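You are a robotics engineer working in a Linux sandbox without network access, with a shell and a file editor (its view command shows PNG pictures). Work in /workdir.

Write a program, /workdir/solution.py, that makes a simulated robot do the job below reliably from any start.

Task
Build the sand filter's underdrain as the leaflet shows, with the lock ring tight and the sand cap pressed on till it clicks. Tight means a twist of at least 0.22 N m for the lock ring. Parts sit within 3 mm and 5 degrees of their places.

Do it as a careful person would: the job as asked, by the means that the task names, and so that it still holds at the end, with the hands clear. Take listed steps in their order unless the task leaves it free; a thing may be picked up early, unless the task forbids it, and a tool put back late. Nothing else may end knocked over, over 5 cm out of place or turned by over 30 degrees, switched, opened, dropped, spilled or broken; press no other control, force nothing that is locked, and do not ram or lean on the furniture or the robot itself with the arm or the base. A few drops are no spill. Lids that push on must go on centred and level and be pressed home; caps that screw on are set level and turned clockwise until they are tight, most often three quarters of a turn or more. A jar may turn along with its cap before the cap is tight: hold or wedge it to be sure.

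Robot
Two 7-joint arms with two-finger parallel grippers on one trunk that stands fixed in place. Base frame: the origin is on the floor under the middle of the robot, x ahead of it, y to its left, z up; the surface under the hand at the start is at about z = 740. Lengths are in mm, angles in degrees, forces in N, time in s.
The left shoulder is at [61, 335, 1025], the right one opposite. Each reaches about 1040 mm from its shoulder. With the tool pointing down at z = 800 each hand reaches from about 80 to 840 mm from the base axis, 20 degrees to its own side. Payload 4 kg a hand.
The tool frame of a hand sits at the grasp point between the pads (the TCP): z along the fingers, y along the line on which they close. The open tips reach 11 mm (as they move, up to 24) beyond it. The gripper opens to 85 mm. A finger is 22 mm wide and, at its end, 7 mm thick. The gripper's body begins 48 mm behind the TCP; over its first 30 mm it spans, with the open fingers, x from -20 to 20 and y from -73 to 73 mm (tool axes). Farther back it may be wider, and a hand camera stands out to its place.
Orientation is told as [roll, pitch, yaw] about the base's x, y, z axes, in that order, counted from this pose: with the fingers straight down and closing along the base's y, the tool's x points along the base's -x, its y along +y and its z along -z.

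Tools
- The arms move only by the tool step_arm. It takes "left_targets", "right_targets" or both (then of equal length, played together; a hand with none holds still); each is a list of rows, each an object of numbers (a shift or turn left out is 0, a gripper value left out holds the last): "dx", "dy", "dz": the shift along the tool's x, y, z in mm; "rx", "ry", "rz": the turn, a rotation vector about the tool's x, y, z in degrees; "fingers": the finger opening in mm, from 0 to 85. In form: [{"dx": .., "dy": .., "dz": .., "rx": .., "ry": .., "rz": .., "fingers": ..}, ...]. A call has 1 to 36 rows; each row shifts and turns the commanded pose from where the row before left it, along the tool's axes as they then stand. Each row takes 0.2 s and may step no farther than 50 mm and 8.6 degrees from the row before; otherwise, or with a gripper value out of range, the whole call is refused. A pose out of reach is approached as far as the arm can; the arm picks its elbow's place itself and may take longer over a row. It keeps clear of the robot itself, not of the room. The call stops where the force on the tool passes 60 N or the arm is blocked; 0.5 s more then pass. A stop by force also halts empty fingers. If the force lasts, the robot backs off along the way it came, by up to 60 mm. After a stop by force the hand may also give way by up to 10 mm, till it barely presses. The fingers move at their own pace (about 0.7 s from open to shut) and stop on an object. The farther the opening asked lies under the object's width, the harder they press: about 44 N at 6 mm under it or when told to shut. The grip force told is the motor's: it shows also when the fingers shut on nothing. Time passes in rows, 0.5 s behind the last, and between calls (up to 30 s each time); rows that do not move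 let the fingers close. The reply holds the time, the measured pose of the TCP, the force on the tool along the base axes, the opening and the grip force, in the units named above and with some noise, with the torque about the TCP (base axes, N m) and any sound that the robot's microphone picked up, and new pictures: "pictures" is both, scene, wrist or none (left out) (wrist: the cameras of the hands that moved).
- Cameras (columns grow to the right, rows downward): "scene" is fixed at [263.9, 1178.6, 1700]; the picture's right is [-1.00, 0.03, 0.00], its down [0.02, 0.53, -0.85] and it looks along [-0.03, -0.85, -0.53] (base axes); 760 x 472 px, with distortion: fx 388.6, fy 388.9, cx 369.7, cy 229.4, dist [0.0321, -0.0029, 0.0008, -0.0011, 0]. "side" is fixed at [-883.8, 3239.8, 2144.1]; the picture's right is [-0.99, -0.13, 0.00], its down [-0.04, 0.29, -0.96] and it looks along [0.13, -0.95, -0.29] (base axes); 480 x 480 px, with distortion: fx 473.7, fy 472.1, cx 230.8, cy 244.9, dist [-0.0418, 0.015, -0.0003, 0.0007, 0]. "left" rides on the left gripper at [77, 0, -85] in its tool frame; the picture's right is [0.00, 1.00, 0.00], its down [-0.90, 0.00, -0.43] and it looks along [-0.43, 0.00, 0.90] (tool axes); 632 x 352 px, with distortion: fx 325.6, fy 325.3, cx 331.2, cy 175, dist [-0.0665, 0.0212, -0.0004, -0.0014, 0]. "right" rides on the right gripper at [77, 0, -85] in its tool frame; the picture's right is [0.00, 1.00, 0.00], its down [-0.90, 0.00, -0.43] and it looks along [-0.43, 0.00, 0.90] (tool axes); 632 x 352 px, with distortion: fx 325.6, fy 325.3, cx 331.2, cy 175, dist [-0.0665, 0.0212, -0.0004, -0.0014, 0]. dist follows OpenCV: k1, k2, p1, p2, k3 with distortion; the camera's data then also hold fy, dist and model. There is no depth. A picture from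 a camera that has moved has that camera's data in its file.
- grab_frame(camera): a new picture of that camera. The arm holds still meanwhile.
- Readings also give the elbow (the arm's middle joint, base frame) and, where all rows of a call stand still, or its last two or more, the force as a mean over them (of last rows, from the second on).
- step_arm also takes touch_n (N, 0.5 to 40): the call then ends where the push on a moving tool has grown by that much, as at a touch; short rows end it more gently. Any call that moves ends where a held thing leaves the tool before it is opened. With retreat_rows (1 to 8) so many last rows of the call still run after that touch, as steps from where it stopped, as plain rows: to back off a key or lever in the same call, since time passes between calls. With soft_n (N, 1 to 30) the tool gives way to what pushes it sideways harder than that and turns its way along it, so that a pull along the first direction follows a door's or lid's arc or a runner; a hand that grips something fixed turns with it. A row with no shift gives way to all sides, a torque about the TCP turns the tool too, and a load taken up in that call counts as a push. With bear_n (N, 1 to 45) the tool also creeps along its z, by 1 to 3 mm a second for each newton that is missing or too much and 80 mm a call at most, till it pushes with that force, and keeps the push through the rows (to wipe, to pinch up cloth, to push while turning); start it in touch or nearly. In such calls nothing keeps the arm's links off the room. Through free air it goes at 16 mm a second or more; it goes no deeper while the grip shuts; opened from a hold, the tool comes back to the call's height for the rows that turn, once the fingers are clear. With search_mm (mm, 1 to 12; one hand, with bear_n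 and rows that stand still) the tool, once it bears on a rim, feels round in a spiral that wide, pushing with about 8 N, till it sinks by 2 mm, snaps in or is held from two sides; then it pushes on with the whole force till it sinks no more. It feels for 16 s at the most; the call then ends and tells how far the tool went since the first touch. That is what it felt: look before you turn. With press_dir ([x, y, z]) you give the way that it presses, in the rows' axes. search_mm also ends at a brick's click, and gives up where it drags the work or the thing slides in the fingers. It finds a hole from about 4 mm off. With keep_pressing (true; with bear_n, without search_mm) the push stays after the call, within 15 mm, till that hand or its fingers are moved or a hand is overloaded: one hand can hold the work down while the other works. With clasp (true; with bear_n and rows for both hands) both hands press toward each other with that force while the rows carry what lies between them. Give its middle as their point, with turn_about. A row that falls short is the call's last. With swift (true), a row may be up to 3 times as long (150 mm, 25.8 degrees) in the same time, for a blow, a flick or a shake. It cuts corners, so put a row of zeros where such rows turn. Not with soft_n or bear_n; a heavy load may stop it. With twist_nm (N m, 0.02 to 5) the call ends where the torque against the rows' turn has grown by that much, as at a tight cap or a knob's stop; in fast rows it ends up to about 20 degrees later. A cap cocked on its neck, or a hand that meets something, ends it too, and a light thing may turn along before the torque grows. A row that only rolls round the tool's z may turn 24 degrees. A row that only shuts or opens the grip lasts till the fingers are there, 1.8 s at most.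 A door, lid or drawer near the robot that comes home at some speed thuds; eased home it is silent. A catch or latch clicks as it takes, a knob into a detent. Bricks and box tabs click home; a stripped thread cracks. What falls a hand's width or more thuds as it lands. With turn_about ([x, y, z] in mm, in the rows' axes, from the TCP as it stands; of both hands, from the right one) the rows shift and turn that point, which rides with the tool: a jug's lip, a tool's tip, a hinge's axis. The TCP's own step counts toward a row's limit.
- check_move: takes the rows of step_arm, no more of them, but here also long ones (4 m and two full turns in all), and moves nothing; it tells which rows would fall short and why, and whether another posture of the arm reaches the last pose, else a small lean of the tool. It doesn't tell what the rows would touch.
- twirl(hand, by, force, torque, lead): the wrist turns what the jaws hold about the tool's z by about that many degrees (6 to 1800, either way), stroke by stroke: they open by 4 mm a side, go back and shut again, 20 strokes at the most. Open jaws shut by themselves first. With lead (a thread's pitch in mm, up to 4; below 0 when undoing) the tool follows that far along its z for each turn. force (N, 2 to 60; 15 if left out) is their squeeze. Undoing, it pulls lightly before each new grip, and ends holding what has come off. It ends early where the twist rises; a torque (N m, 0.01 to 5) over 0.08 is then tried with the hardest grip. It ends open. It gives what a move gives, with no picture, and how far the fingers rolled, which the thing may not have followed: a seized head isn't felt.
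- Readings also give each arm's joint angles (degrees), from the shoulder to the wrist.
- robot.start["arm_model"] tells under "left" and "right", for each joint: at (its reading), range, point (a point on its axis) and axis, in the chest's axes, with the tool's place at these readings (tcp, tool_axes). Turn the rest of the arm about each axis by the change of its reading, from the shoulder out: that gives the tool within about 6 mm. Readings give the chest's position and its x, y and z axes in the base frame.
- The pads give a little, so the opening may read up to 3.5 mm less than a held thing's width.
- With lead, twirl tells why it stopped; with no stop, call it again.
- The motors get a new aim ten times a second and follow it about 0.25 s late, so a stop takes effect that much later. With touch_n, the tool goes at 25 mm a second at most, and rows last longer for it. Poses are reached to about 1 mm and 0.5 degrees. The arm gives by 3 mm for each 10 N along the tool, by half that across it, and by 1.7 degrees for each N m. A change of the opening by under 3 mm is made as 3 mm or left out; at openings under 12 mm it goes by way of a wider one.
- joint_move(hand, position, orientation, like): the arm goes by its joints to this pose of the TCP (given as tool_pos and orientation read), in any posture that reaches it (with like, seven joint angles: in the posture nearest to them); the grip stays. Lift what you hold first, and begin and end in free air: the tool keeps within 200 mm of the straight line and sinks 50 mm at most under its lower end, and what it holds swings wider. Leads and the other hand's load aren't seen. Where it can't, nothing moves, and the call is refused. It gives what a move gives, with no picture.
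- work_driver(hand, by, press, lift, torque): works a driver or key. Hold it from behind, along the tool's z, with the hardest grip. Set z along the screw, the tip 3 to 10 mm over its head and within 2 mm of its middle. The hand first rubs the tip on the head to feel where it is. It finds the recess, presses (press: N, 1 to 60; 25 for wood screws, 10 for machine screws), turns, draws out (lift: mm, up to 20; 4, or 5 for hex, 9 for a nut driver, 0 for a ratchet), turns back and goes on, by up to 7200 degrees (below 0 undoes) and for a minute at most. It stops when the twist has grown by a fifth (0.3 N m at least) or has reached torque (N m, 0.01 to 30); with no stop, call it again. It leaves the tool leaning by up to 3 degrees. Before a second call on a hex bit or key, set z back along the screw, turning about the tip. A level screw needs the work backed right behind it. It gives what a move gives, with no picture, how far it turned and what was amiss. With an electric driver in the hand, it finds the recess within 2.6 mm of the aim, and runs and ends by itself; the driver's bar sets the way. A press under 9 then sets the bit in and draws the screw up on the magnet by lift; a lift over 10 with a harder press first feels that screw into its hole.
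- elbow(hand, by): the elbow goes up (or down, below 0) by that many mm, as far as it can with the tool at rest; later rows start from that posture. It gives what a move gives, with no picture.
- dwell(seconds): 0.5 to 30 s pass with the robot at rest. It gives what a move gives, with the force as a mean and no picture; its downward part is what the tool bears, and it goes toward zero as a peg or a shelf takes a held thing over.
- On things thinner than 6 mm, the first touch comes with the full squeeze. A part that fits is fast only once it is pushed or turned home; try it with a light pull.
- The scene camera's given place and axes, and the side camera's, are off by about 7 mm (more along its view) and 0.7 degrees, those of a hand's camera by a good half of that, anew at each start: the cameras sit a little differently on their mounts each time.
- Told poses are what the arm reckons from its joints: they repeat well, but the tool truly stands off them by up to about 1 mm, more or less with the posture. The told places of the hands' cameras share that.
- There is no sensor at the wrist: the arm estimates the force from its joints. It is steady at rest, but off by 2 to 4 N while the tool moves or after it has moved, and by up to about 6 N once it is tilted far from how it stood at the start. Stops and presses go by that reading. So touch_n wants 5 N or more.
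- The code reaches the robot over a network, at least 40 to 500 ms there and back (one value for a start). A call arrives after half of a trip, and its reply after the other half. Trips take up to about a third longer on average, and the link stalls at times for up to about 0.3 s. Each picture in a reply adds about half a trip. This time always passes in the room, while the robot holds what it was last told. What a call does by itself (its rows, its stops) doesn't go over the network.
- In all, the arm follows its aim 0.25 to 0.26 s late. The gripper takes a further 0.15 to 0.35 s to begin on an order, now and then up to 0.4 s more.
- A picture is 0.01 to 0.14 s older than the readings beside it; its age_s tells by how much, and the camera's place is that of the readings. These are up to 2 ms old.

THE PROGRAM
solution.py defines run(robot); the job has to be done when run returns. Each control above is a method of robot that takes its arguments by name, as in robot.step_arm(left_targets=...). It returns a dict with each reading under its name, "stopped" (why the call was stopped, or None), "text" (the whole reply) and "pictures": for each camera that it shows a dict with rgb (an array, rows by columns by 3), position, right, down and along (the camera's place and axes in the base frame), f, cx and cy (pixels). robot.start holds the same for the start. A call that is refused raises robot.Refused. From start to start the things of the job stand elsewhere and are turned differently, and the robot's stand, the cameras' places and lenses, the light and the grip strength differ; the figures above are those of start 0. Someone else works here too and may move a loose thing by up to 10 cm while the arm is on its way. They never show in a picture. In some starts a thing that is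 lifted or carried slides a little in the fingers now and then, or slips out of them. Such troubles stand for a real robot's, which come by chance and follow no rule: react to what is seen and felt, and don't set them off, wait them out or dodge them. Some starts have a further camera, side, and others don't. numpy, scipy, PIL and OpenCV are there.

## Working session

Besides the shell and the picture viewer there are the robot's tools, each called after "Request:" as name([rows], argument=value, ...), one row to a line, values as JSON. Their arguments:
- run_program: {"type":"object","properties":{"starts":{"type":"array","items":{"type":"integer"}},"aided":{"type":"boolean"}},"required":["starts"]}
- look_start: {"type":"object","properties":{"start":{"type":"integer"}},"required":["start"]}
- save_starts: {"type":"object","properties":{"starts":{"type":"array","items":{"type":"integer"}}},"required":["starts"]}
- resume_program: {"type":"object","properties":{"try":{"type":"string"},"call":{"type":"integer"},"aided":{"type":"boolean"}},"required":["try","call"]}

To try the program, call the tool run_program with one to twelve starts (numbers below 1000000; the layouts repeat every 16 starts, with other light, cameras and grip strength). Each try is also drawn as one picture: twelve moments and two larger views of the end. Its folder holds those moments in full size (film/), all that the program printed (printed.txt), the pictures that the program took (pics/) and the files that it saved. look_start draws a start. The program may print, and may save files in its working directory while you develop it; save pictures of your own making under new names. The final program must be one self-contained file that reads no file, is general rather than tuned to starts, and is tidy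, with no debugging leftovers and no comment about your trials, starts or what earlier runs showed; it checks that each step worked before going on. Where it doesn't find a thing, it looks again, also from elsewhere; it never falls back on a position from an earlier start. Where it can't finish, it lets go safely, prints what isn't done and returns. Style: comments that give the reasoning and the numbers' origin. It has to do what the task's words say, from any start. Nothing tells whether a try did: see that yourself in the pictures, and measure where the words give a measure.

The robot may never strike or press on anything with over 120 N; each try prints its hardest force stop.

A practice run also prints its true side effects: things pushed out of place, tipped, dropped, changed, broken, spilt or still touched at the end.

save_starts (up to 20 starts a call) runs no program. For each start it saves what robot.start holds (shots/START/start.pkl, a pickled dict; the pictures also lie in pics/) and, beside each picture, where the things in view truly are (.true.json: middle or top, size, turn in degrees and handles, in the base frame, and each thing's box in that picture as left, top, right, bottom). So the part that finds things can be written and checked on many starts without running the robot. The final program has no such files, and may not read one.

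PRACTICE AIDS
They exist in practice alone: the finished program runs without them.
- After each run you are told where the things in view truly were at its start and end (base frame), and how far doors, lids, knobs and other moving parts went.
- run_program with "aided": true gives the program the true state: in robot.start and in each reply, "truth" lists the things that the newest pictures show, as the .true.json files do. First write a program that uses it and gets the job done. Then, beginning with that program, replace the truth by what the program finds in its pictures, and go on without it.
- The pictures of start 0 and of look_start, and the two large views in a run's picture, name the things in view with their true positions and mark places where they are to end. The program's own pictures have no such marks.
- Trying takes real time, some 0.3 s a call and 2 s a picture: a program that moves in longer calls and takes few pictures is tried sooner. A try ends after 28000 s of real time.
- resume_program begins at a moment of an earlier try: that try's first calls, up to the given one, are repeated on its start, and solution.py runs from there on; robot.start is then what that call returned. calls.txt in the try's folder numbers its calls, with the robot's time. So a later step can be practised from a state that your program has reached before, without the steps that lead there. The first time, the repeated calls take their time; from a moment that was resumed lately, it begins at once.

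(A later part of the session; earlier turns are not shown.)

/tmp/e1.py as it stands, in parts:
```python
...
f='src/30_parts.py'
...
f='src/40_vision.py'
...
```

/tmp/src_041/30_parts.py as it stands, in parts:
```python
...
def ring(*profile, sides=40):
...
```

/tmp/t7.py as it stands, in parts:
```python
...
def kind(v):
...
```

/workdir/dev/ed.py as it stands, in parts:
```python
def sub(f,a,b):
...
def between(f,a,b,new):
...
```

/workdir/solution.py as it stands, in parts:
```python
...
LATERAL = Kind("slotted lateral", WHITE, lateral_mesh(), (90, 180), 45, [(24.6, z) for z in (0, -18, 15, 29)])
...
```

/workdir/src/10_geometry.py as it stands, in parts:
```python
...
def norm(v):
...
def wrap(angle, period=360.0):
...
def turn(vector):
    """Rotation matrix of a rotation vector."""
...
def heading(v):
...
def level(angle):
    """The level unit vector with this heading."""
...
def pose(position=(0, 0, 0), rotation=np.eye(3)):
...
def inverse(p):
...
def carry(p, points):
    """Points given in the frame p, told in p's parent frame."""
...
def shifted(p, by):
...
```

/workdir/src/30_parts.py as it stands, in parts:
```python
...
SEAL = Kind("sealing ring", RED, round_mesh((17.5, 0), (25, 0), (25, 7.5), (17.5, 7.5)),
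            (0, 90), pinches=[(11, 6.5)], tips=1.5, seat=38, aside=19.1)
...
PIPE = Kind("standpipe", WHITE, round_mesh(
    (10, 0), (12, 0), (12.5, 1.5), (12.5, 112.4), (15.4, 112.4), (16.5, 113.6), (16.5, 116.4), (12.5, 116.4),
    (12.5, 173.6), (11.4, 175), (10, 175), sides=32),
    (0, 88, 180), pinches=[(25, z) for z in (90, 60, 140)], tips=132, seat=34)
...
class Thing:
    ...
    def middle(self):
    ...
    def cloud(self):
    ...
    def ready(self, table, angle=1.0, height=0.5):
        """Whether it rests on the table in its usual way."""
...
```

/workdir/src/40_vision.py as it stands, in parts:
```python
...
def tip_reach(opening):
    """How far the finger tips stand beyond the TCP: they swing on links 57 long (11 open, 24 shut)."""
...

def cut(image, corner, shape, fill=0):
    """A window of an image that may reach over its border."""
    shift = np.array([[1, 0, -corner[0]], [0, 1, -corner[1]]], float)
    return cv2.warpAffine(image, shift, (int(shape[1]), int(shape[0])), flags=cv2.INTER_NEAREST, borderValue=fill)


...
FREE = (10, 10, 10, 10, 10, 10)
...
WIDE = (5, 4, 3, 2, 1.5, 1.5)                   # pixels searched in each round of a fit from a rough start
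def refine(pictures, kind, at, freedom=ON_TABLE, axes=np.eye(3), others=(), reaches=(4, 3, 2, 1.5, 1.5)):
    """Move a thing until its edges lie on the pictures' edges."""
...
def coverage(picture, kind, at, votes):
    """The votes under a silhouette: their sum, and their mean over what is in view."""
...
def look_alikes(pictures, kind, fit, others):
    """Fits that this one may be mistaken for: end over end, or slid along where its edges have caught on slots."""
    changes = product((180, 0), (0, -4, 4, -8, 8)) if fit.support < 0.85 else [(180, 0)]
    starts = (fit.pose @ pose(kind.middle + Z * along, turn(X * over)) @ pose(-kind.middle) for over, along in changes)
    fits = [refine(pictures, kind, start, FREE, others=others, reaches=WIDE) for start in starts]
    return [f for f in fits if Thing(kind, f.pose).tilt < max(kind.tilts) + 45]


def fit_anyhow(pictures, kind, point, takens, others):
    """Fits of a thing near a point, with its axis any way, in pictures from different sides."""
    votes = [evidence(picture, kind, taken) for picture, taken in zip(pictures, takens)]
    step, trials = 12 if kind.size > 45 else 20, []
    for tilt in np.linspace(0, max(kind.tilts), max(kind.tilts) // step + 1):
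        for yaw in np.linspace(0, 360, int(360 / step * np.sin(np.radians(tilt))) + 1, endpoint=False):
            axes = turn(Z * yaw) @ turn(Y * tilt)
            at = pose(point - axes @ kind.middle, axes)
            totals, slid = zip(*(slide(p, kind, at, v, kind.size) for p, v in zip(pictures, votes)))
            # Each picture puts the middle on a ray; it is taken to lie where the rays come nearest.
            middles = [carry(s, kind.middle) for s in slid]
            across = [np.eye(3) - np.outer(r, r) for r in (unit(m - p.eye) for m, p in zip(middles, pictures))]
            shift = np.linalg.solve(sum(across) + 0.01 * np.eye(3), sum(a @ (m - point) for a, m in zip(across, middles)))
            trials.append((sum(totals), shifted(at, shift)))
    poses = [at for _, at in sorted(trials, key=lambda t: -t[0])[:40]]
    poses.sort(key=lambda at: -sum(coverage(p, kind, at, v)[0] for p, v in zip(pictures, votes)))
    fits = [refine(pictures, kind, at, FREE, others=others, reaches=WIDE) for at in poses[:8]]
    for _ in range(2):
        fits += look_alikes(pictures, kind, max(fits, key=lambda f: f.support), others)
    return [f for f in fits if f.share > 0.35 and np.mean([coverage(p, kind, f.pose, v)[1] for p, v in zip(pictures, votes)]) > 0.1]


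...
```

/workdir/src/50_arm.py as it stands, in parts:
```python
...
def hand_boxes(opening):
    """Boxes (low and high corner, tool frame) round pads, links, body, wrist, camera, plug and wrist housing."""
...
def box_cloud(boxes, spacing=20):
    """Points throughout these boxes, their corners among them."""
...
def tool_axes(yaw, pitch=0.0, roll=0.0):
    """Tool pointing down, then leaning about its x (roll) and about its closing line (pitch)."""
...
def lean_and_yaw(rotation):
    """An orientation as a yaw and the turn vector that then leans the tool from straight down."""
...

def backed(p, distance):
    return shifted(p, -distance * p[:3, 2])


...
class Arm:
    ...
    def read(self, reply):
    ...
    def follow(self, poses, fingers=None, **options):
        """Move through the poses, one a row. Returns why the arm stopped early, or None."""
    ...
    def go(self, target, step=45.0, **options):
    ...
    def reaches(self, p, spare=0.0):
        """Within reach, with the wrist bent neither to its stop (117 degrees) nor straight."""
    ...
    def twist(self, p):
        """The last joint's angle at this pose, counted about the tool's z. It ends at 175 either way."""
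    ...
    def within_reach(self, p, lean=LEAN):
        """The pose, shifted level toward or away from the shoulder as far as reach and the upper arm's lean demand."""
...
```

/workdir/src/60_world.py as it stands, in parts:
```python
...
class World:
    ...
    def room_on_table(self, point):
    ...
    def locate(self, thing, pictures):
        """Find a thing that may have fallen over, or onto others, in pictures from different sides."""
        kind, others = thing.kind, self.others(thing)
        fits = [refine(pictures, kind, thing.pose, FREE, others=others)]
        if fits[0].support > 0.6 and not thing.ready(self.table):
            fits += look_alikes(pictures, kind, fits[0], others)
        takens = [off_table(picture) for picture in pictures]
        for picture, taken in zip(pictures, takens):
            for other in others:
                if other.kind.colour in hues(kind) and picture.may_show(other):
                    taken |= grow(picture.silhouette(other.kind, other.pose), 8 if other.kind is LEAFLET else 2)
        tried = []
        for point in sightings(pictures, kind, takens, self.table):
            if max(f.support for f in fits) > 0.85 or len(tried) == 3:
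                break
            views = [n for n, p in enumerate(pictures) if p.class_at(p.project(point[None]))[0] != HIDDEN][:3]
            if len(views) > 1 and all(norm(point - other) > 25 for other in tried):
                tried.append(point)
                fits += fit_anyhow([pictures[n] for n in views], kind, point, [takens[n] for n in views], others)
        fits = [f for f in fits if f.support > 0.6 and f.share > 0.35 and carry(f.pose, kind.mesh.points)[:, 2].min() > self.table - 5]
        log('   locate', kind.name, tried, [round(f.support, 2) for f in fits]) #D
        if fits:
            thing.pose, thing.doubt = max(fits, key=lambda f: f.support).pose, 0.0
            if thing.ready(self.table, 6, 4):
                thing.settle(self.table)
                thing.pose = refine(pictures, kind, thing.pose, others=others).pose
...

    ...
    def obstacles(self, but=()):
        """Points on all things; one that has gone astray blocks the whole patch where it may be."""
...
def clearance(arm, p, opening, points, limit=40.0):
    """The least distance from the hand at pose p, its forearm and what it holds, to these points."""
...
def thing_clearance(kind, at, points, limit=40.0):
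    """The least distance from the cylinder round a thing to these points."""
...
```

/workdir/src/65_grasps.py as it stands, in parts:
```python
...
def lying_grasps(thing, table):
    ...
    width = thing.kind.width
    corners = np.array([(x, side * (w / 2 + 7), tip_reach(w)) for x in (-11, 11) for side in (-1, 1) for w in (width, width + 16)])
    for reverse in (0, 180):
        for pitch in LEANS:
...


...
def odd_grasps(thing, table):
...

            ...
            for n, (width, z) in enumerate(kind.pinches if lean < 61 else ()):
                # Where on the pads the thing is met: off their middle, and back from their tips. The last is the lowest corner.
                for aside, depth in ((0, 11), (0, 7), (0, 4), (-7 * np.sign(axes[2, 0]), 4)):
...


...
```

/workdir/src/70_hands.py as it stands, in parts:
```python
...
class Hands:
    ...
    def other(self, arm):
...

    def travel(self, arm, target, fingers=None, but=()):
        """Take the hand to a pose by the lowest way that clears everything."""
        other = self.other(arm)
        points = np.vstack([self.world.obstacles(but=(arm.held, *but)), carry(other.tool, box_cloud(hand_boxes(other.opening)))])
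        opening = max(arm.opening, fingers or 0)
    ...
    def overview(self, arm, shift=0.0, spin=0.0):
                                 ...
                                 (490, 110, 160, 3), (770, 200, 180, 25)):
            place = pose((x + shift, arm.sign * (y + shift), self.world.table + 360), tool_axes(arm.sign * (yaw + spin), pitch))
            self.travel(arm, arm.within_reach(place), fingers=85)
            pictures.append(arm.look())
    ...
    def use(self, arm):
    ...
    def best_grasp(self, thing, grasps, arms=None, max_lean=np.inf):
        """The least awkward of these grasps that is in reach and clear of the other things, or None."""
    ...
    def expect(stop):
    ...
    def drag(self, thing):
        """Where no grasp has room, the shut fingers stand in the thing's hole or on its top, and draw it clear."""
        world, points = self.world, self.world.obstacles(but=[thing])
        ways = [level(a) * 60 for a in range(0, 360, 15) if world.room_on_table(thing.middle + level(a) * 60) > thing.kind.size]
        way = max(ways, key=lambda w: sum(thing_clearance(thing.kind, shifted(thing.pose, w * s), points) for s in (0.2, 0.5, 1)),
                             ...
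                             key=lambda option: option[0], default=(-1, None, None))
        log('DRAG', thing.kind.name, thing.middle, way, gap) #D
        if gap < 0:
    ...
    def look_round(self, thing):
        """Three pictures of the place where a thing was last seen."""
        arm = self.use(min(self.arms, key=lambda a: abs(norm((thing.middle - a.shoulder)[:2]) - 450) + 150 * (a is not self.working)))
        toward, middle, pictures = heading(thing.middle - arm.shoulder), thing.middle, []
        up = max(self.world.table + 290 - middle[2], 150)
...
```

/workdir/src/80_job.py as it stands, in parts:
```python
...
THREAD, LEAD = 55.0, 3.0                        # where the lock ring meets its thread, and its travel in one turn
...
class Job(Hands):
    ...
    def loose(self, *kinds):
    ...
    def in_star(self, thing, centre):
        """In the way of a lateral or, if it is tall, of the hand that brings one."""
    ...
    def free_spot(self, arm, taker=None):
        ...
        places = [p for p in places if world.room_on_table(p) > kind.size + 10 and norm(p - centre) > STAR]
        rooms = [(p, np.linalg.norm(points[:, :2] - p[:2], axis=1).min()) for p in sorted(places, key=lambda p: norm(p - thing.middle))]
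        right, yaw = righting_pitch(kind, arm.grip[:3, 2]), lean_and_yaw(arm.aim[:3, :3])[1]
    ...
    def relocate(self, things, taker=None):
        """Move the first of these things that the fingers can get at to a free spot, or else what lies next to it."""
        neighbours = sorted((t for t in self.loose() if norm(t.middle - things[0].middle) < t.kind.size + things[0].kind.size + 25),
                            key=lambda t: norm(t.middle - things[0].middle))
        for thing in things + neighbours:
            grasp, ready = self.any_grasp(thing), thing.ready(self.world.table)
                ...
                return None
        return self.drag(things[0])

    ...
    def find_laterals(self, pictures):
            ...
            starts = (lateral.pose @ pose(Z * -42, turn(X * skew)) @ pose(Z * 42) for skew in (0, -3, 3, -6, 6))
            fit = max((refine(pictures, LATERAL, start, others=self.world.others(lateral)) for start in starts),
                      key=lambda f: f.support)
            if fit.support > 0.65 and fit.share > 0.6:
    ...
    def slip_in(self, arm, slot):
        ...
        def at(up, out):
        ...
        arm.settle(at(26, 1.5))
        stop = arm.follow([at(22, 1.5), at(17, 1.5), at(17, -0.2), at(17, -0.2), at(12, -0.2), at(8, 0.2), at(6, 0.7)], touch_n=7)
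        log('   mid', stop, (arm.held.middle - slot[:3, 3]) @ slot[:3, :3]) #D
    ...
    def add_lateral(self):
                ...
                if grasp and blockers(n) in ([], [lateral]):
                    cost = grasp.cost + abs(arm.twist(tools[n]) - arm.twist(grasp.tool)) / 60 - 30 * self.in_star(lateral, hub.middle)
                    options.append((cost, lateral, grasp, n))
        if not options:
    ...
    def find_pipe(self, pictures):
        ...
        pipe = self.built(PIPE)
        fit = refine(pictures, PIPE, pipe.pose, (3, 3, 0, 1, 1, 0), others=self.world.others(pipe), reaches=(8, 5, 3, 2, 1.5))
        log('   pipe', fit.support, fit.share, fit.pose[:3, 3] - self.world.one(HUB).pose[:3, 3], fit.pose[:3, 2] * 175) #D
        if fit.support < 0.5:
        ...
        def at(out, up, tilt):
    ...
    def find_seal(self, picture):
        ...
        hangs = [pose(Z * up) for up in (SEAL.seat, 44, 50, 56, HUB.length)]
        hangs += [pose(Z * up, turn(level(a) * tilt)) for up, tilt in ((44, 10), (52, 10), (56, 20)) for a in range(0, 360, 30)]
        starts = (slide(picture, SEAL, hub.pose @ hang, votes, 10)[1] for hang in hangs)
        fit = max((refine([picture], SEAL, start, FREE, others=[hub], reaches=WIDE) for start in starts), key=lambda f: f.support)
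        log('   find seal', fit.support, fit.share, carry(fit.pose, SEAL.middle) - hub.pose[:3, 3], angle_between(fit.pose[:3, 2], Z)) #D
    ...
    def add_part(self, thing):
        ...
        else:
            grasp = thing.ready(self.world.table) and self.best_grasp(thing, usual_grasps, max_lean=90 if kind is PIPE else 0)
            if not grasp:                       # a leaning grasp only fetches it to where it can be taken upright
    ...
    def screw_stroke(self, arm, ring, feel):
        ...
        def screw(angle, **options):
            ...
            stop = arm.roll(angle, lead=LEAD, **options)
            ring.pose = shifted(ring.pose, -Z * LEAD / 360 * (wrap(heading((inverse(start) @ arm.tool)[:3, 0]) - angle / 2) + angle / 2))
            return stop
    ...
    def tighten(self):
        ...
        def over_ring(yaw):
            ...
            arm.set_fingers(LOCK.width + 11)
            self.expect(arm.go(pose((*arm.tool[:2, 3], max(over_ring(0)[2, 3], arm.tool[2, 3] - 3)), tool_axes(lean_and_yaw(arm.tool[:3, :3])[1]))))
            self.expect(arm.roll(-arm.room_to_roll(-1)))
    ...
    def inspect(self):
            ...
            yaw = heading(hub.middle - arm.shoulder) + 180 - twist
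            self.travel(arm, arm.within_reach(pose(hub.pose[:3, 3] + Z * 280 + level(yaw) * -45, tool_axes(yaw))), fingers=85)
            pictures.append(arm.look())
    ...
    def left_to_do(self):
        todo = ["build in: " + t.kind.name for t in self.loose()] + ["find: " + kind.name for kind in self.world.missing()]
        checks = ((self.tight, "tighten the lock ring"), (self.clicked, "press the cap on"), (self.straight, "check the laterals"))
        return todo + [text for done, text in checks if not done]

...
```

```bash
cd /workdir && export OMP_NUM_THREADS=1 OPENBLAS_NUM_THREADS=1 && python3 - <<'E'
import sys,re; sys.path.insert(0,'dev')
from ed import *
sub('src/40_vision.py',"""    return [f for f in fits if f.share > 0.35 and np.mean([coverage(p, kind, f.pose, v)[1] for p, v in zip(pictures, votes)]) > 0.1]""",
"""    return [f for f in fits
            if f.share > 0.35 and np.mean([coverage(p, kind, f.pose, v)[1] for p, v in zip(pictures, votes)]) > 0.1]""")
sub('src/60_world.py',"""        fits = [f for f in fits if f.support > 0.6 and f.share > 0.35 and carry(f.pose, kind.mesh.points)[:, 2].min() > self.table - 5]""",
"""        fits = [f for f in fits
                if f.support > 0.6 and f.share > 0.35 and carry(f.pose, kind.mesh.points)[:, 2].min() > self.table - 5]""")
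sub('src/65_grasps.py',"""    corners = np.array([(x, side * (w / 2 + 7), tip_reach(w)) for x in (-11, 11) for side in (-1, 1) for w in (width, width + 16)])""",
"""    corners = np.array([(x, side * (w / 2 + 7), tip_reach(w))
                        for x in (-11, 11) for side in (-1, 1) for w in (width, width + 16)])""")
sub('src/65_grasps.py',"""                # Where on the pads the thing is met: off their middle, and back from their tips. The last is the lowest corner.""",
"""                # Where the pads meet it: off their middle, and back from their tips. The last is their lowest corner.""")
sub('src/70_hands.py',"""        points = np.vstack([self.world.obstacles(but=(arm.held, *but)), carry(other.tool, box_cloud(hand_boxes(other.opening)))])""",
"""        points = np.vstack([self.world.obstacles(but=[arm.held]), carry(other.tool, box_cloud(hand_boxes(other.opening)))])""")
sub('src/70_hands.py',"def travel(self, arm, target, fingers=None, but=()):","def travel(self, arm, target, fingers=None):")
sub('src/70_hands.py',"""            place = pose((x + shift, arm.sign * (y + shift), self.world.table + 360), tool_axes(arm.sign * (yaw + spin), pitch))
            self.travel(arm, arm.within_reach(place), fingers=85)""",
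"""            place = x + shift, arm.sign * (y + shift), self.world.table + 360
            self.travel(arm, arm.within_reach(pose(place, tool_axes(arm.sign * (yaw + spin), pitch))), fingers=85)""")
between('src/70_hands.py',"        ways = [level(a) * 60 for a in range(0, 360, 15) if","        log('DRAG'",
"""        ways = [level(a) * 60 for a in range(0, 360, 15)]
        way = max((w for w in ways if world.room_on_table(thing.middle + w) > thing.kind.size), default=np.zeros(3),
                  key=lambda w: sum(thing_clearance(thing.kind, shifted(thing.pose, w * s), points) for s in (0.2, 0.5, 1)))
        point = np.append(thing.middle[:2], thing.cloud[:, 2].max() + tip_reach(0))
        tools = [(arm, pose(point, tool_axes(yaw))) for arm in self.arms for yaw in range(0, 360, 30)]

        def room(arm, tool):
            return min(clearance(arm, shifted(tool, s), 0, points, 15) for s in (-Z * 8, way)) - abs(arm.twist(tool)) / 99

        options = [(room(arm, tool), arm, tool) for arm, tool in tools if arm.reaches(tool) and arm.reaches(shifted(tool, way))]
        gap, arm, tool = max(options, key=lambda option: option[0], default=(-1, None, None))
""")
sub('src/70_hands.py',"""        arm = self.use(min(self.arms, key=lambda a: abs(norm((thing.middle - a.shoulder)[:2]) - 450) + 150 * (a is not self.working)))
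""","""        def awkward(arm):                       # 450 from the shoulder is the middle of a hand's range
            return abs(norm((thing.middle - arm.shoulder)[:2]) - 450) + 150 * (arm is not self.working)

        arm = self.use(min(self.arms, key=awkward))
""")
J='src/80_job.py'
sub(J,"""        rooms = [(p, np.linalg.norm(points[:, :2] - p[:2], axis=1).min()) for p in sorted(places, key=lambda p: norm(p - thing.middle))]""",
"""        places.sort(key=lambda p: norm(p - thing.middle))
        rooms = [(p, np.linalg.norm(points[:, :2] - p[:2], axis=1).min()) for p in places]""")
sub(J,"""        neighbours = sorted((t for t in self.loose() if norm(t.middle - things[0].middle) < t.kind.size + things[0].kind.size + 25),
                            key=lambda t: norm(t.middle - things[0].middle))
        for thing in things + neighbours:""",
"""        first = things[0]
        neighbours = [t for t in self.loose() if norm(t.middle - first.middle) < t.kind.size + first.kind.size + 25]
        for thing in things + sorted(neighbours, key=lambda t: norm(t.middle - first.middle)):""")
sub(J,"return self.drag(things[0])","return self.drag(first)")
sub(J,"""        stop = arm.follow([at(22, 1.5), at(17, 1.5), at(17, -0.2), at(17, -0.2), at(12, -0.2), at(8, 0.2), at(6, 0.7)], touch_n=7)""",
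"""        way = (22, 1.5), (17, 1.5), (17, -0.2), (17, -0.2), (12, -0.2), (8, 0.2), (6, 0.7)
        stop = arm.follow([at(up, out) for up, out in way], touch_n=7)""")
sub(J,"""                    cost = grasp.cost + abs(arm.twist(tools[n]) - arm.twist(grasp.tool)) / 60 - 30 * self.in_star(lateral, hub.middle)
                    options.append((cost, lateral, grasp, n))""",
"""                    cost = grasp.cost + abs(arm.twist(tools[n]) - arm.twist(grasp.tool)) / 60
                    options.append((cost - 30 * self.in_star(lateral, hub.middle), lateral, grasp, n))""")
sub(J,"""        fit = refine(pictures, PIPE, pipe.pose, (3, 3, 0, 1, 1, 0), others=self.world.others(pipe), reaches=(8, 5, 3, 2, 1.5))""",
"""        fit = refine(pictures, PIPE, pipe.pose, (3, 3, 0, 1, 1, 0),
                     others=self.world.others(pipe), reaches=(8, 5, 3, 2, 1.5))""")
sub(J,"""        hangs += [pose(Z * up, turn(level(a) * tilt)) for up, tilt in ((44, 10), (52, 10), (56, 20)) for a in range(0, 360, 30)]""",
"""        hangs += [pose(Z * up, turn(level(a) * tilt))
                  for up, tilt in ((44, 10), (52, 10), (56, 20)) for a in range(0, 360, 30)]""")
sub(J,"""        fit = max((refine([picture], SEAL, start, FREE, others=[hub], reaches=WIDE) for start in starts), key=lambda f: f.support)""",
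"""        fit = best_fit(refine([picture], SEAL, start, FREE, others=[hub], reaches=WIDE) for start in starts)""")
sub(J,"""            grasp = thing.ready(self.world.table) and self.best_grasp(thing, usual_grasps, max_lean=90 if kind is PIPE else 0)""",
"""            lean = 90 if kind is PIPE else 0
            grasp = thing.ready(self.world.table) and self.best_grasp(thing, usual_grasps, max_lean=lean)""")
sub(J,"""            ring.pose = shifted(ring.pose, -Z * LEAD / 360 * (wrap(heading((inverse(start) @ arm.tool)[:3, 0]) - angle / 2) + angle / 2))""",
"""            turned = wrap(heading((inverse(start) @ arm.tool)[:3, 0]) - angle / 2) + angle / 2
            ring.pose = shifted(ring.pose, -Z * LEAD / 360 * turned)""")
sub(J,"""            self.expect(arm.go(pose((*arm.tool[:2, 3], max(over_ring(0)[2, 3], arm.tool[2, 3] - 3)), tool_axes(lean_and_yaw(arm.tool[:3, :3])[1]))))""",
"""            height = max(over_ring(0)[2, 3], arm.tool[2, 3] - 3)
            self.expect(arm.go(pose((*arm.tool[:2, 3], height), tool_axes(lean_and_yaw(arm.tool[:3, :3])[1]))))""")
sub(J,"""            self.travel(arm, arm.within_reach(pose(hub.pose[:3, 3] + Z * 280 + level(yaw) * -45, tool_axes(yaw))), fingers=85)""",
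"""            view = pose(hub.pose[:3, 3] + Z * 280 - level(yaw) * 45, tool_axes(yaw))
            self.travel(arm, arm.within_reach(view), fingers=85)""")
sub(J,"""        checks = ((self.tight, "tighten the lock ring"), (self.clicked, "press the cap on"), (self.straight, "check the laterals"))""",
"""        checks = ((self.tight, "tighten the lock ring"), (self.clicked, "press the cap on"),
                  (self.straight, "check the laterals"))""")
sub('src/40_vision.py',"def cut(image,","def best_fit(fits):\n    return max(fits, key=lambda fit: fit.support)\n\n\ndef cut(image,")
E
grep -n "key=lambda f: f.support)" src/*.py; grep -n "travel(.*but" src/*.py; grep -n "lean_and_yaw(arm" src/*.py
```

```text
src/40_vision.py:375:        fits += look_alikes(pictures, kind, max(fits, key=lambda f: f.support), others)
src/60_world.py:69:            fit = max(fit, refine([picture], thing.kind, start, freedom, others=others), key=lambda f: f.support)
src/60_world.py:95:            thing.pose, thing.doubt = max(fits, key=lambda f: f.support).pose, 0.0
src/80_job.py:153:            fit = max(fit, refine(pictures, kind, start, others=others), key=lambda f: f.support)
src/80_job.py:189:                      key=lambda f: f.support)
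src/80_job.py:402:            fit = max((refine([picture], kind, start, FREE, others=others) for start in starts), key=lambda f: f.support)
src/70_hands.py:61:            yaw = lean_and_yaw(arm.aim[:3, :3])[1]
src/80_job.py:86:        right, yaw = righting_pitch(kind, arm.grip[:3, 2]), lean_and_yaw(arm.aim[:3, :3])[1]
src/80_job.py:335:        seal, yaw = self.world.one(SEAL), lean_and_yaw(arm.aim[:3, :3])[1]
src/80_job.py:525:            self.expect(arm.go(pose((*arm.tool[:2, 3], height), tool_axes(lean_and_yaw(arm.tool[:3, :3])[1]))))
src/80_job.py:551:        tool = pose(carry(cap.pose, Z * CAP.length) + Z * tip_reach(0), tool_axes(lean_and_yaw(arm.aim[:3, :3])[1]))
```

```bash
cd /workdir && export OMP_NUM_THREADS=1 OPENBLAS_NUM_THREADS=1 && python3 - <<'E'
import sys,re; sys.path.insert(0,'dev')
from ed import *
J='src/80_job.py'
sub('src/40_vision.py',"max(fits, key=lambda f: f.support), others)","best_fit(fits), others)")
sub('src/60_world.py',"fit = max(fit, refine([picture], thing.kind, start, freedom, others=others), key=lambda f: f.support)","fit = best_fit([fit, refine([picture], thing.kind, start, freedom, others=others)])")
sub('src/60_world.py',"max(fits, key=lambda f: f.support).pose, 0.0","best_fit(fits).pose, 0.0")
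sub(J,"fit = max(fit, refine(pictures, kind, start, others=others), key=lambda f: f.support)","fit = best_fit([fit, refine(pictures, kind, start, others=others)])")
sub(J,"""fit = max((refine(pictures, LATERAL, start, others=self.world.others(lateral)) for start in starts),
                      key=lambda f: f.support)""","fit = best_fit(refine(pictures, LATERAL, start, others=self.world.others(lateral)) for start in starts)")
sub(J,"fit = max((refine([picture], kind, start, FREE, others=others) for start in starts), key=lambda f: f.support)","fit = best_fit(refine([picture], kind, start, FREE, others=others) for start in starts)")
for f in ('src/70_hands.py',J):
    s=open(f).read(); s=s.replace("lean_and_yaw(arm.aim[:3, :3])[1]","yaw_of(arm.aim)").replace("lean_and_yaw(arm.tool[:3, :3])[1]","yaw_of(arm.tool)"); open(f,'w').write(s)
sub('src/50_arm.py',"def backed(p, distance):","def yaw_of(p):\n    return lean_and_yaw(p[:3, :3])[1]\n\n\ndef backed(p, distance):")
E
dev/final.sh; python3 dev/lint.py | head -5; cp solution.py /tmp/final_042.py; cat dev/check.py
```

```text
2240 solution.py
unused top ['run']
attrs set, never read set()
unused in locate {'taken'}
long []
['    log = np.log(cv2.GaussianBlur(rgb, (0, 0), 0.9) + 6)', '    trials = []', '            trials += [(*slide(picture, kind, at, votes, 8), kind, tilt, votes) for _, at in tried[:3]]', '    trials.sort(key=lambda t: -t[0])', '    for total, at, kind, tilt, votes in trials[:7]:', '        if total < max(0.6 * trials[0][0], 30):', '    step, trials = 12 if kind.size > 45 else 20, []', '            trials.append((sum(totals), shifted(at, shift)))', '    poses = [at for _, at in sorted(trials, key=lambda t: -t[0])[:40]]']
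"check.py NNN : true end poses (aided logs) and near misses"
import sys,glob,re,ast,numpy as np
Z={'hub cover':771,'sealing ring':781.8,'lock ring':794,'standpipe':861.4,'diffuser basket':905,'diffuser shield':927,'sand cap':949}
for d in sorted(glob.glob('/workdir/runs/%s*'%sys.argv[1])):
    L=open(d+'/log.txt').read().split('\n'); print('==',d.split('/')[-1])
    T=[(l.split(']')[0],ast.literal_eval(l[l.index('{'):])) for l in L if ' TRUE {' in l]
    if T:
        last=[x for t,x in T if t==T[-1][0]]; hub=[x for x in last if x['name']=='filter hub']
        if hub:
            h=np.array(hub[0]['centre']); y=hub[0]['yaw']; o=[]
            for x in last:
                c=np.array(x['centre'])
                if x['name']=='slotted lateral':
                    sk=(x['yaw']-y+22.5)%45-22.5; a=np.radians(x['yaw']-sk); o.append('%.1f/%+.0f'%(np.linalg.norm(c-[h[0]+84*np.cos(a),h[1]+84*np.sin(a),754]),sk))
                elif x['name'] in Z: o.append('%s %.1f t%d'%(x['name'].split()[-1][:6],np.linalg.norm(c-[h[0],h[1],Z[x['name']]]),x['tilt']))
            print('  ',' | '.join(o))
    for l in L:
        l=re.sub(r'np.float64|array','',l)
        m=re.search(r'lowered.*height ([-\d.]+) seat ([\d.]+)',l)
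        if m and float(m[1])>(55 if m[2]=='46' else float(m[2]))+4: print(l[:150])
        m=re.search(r'(seated|at grasp|free|pipe|refit [a-z\' ]+?) (\d\.\d+) \d',l)
        if m and float(m[2])<(0.72 if 'hub' not in m[1] else .6): print(l[:170])
        m=re.search(r'refit.*moved \[\s*([-\d.]+)\s+([-\d.]+)',l)
        if m and np.hypot(float(m[1]),float(m[2]))>2.5: print(l[:150])
        m=re.search(r'pressed seal ([\d.]+)',l)
        if m and float(m[1])<27: print(l[:100])
        m=re.search(r' down \[\s*([-\d.]+)',l)
        if m and ' set down' not in l and float(m[1])<-1.8: print(l[:100])
        if re.search('SETBACK|DRAG|located|Traceback|Error| follow .*(short|thud|crack|left the)|mid stopped',l): print(l[:200])
    print('   relocations',sum('RELOCATE' in l for l in L),' last twists',[l.split()[3] for l in L if re.search(r'\]    twist ',l)][-6:], 'grip',[l.split()[3] for l in L if ' closed ' in l][:1])
```

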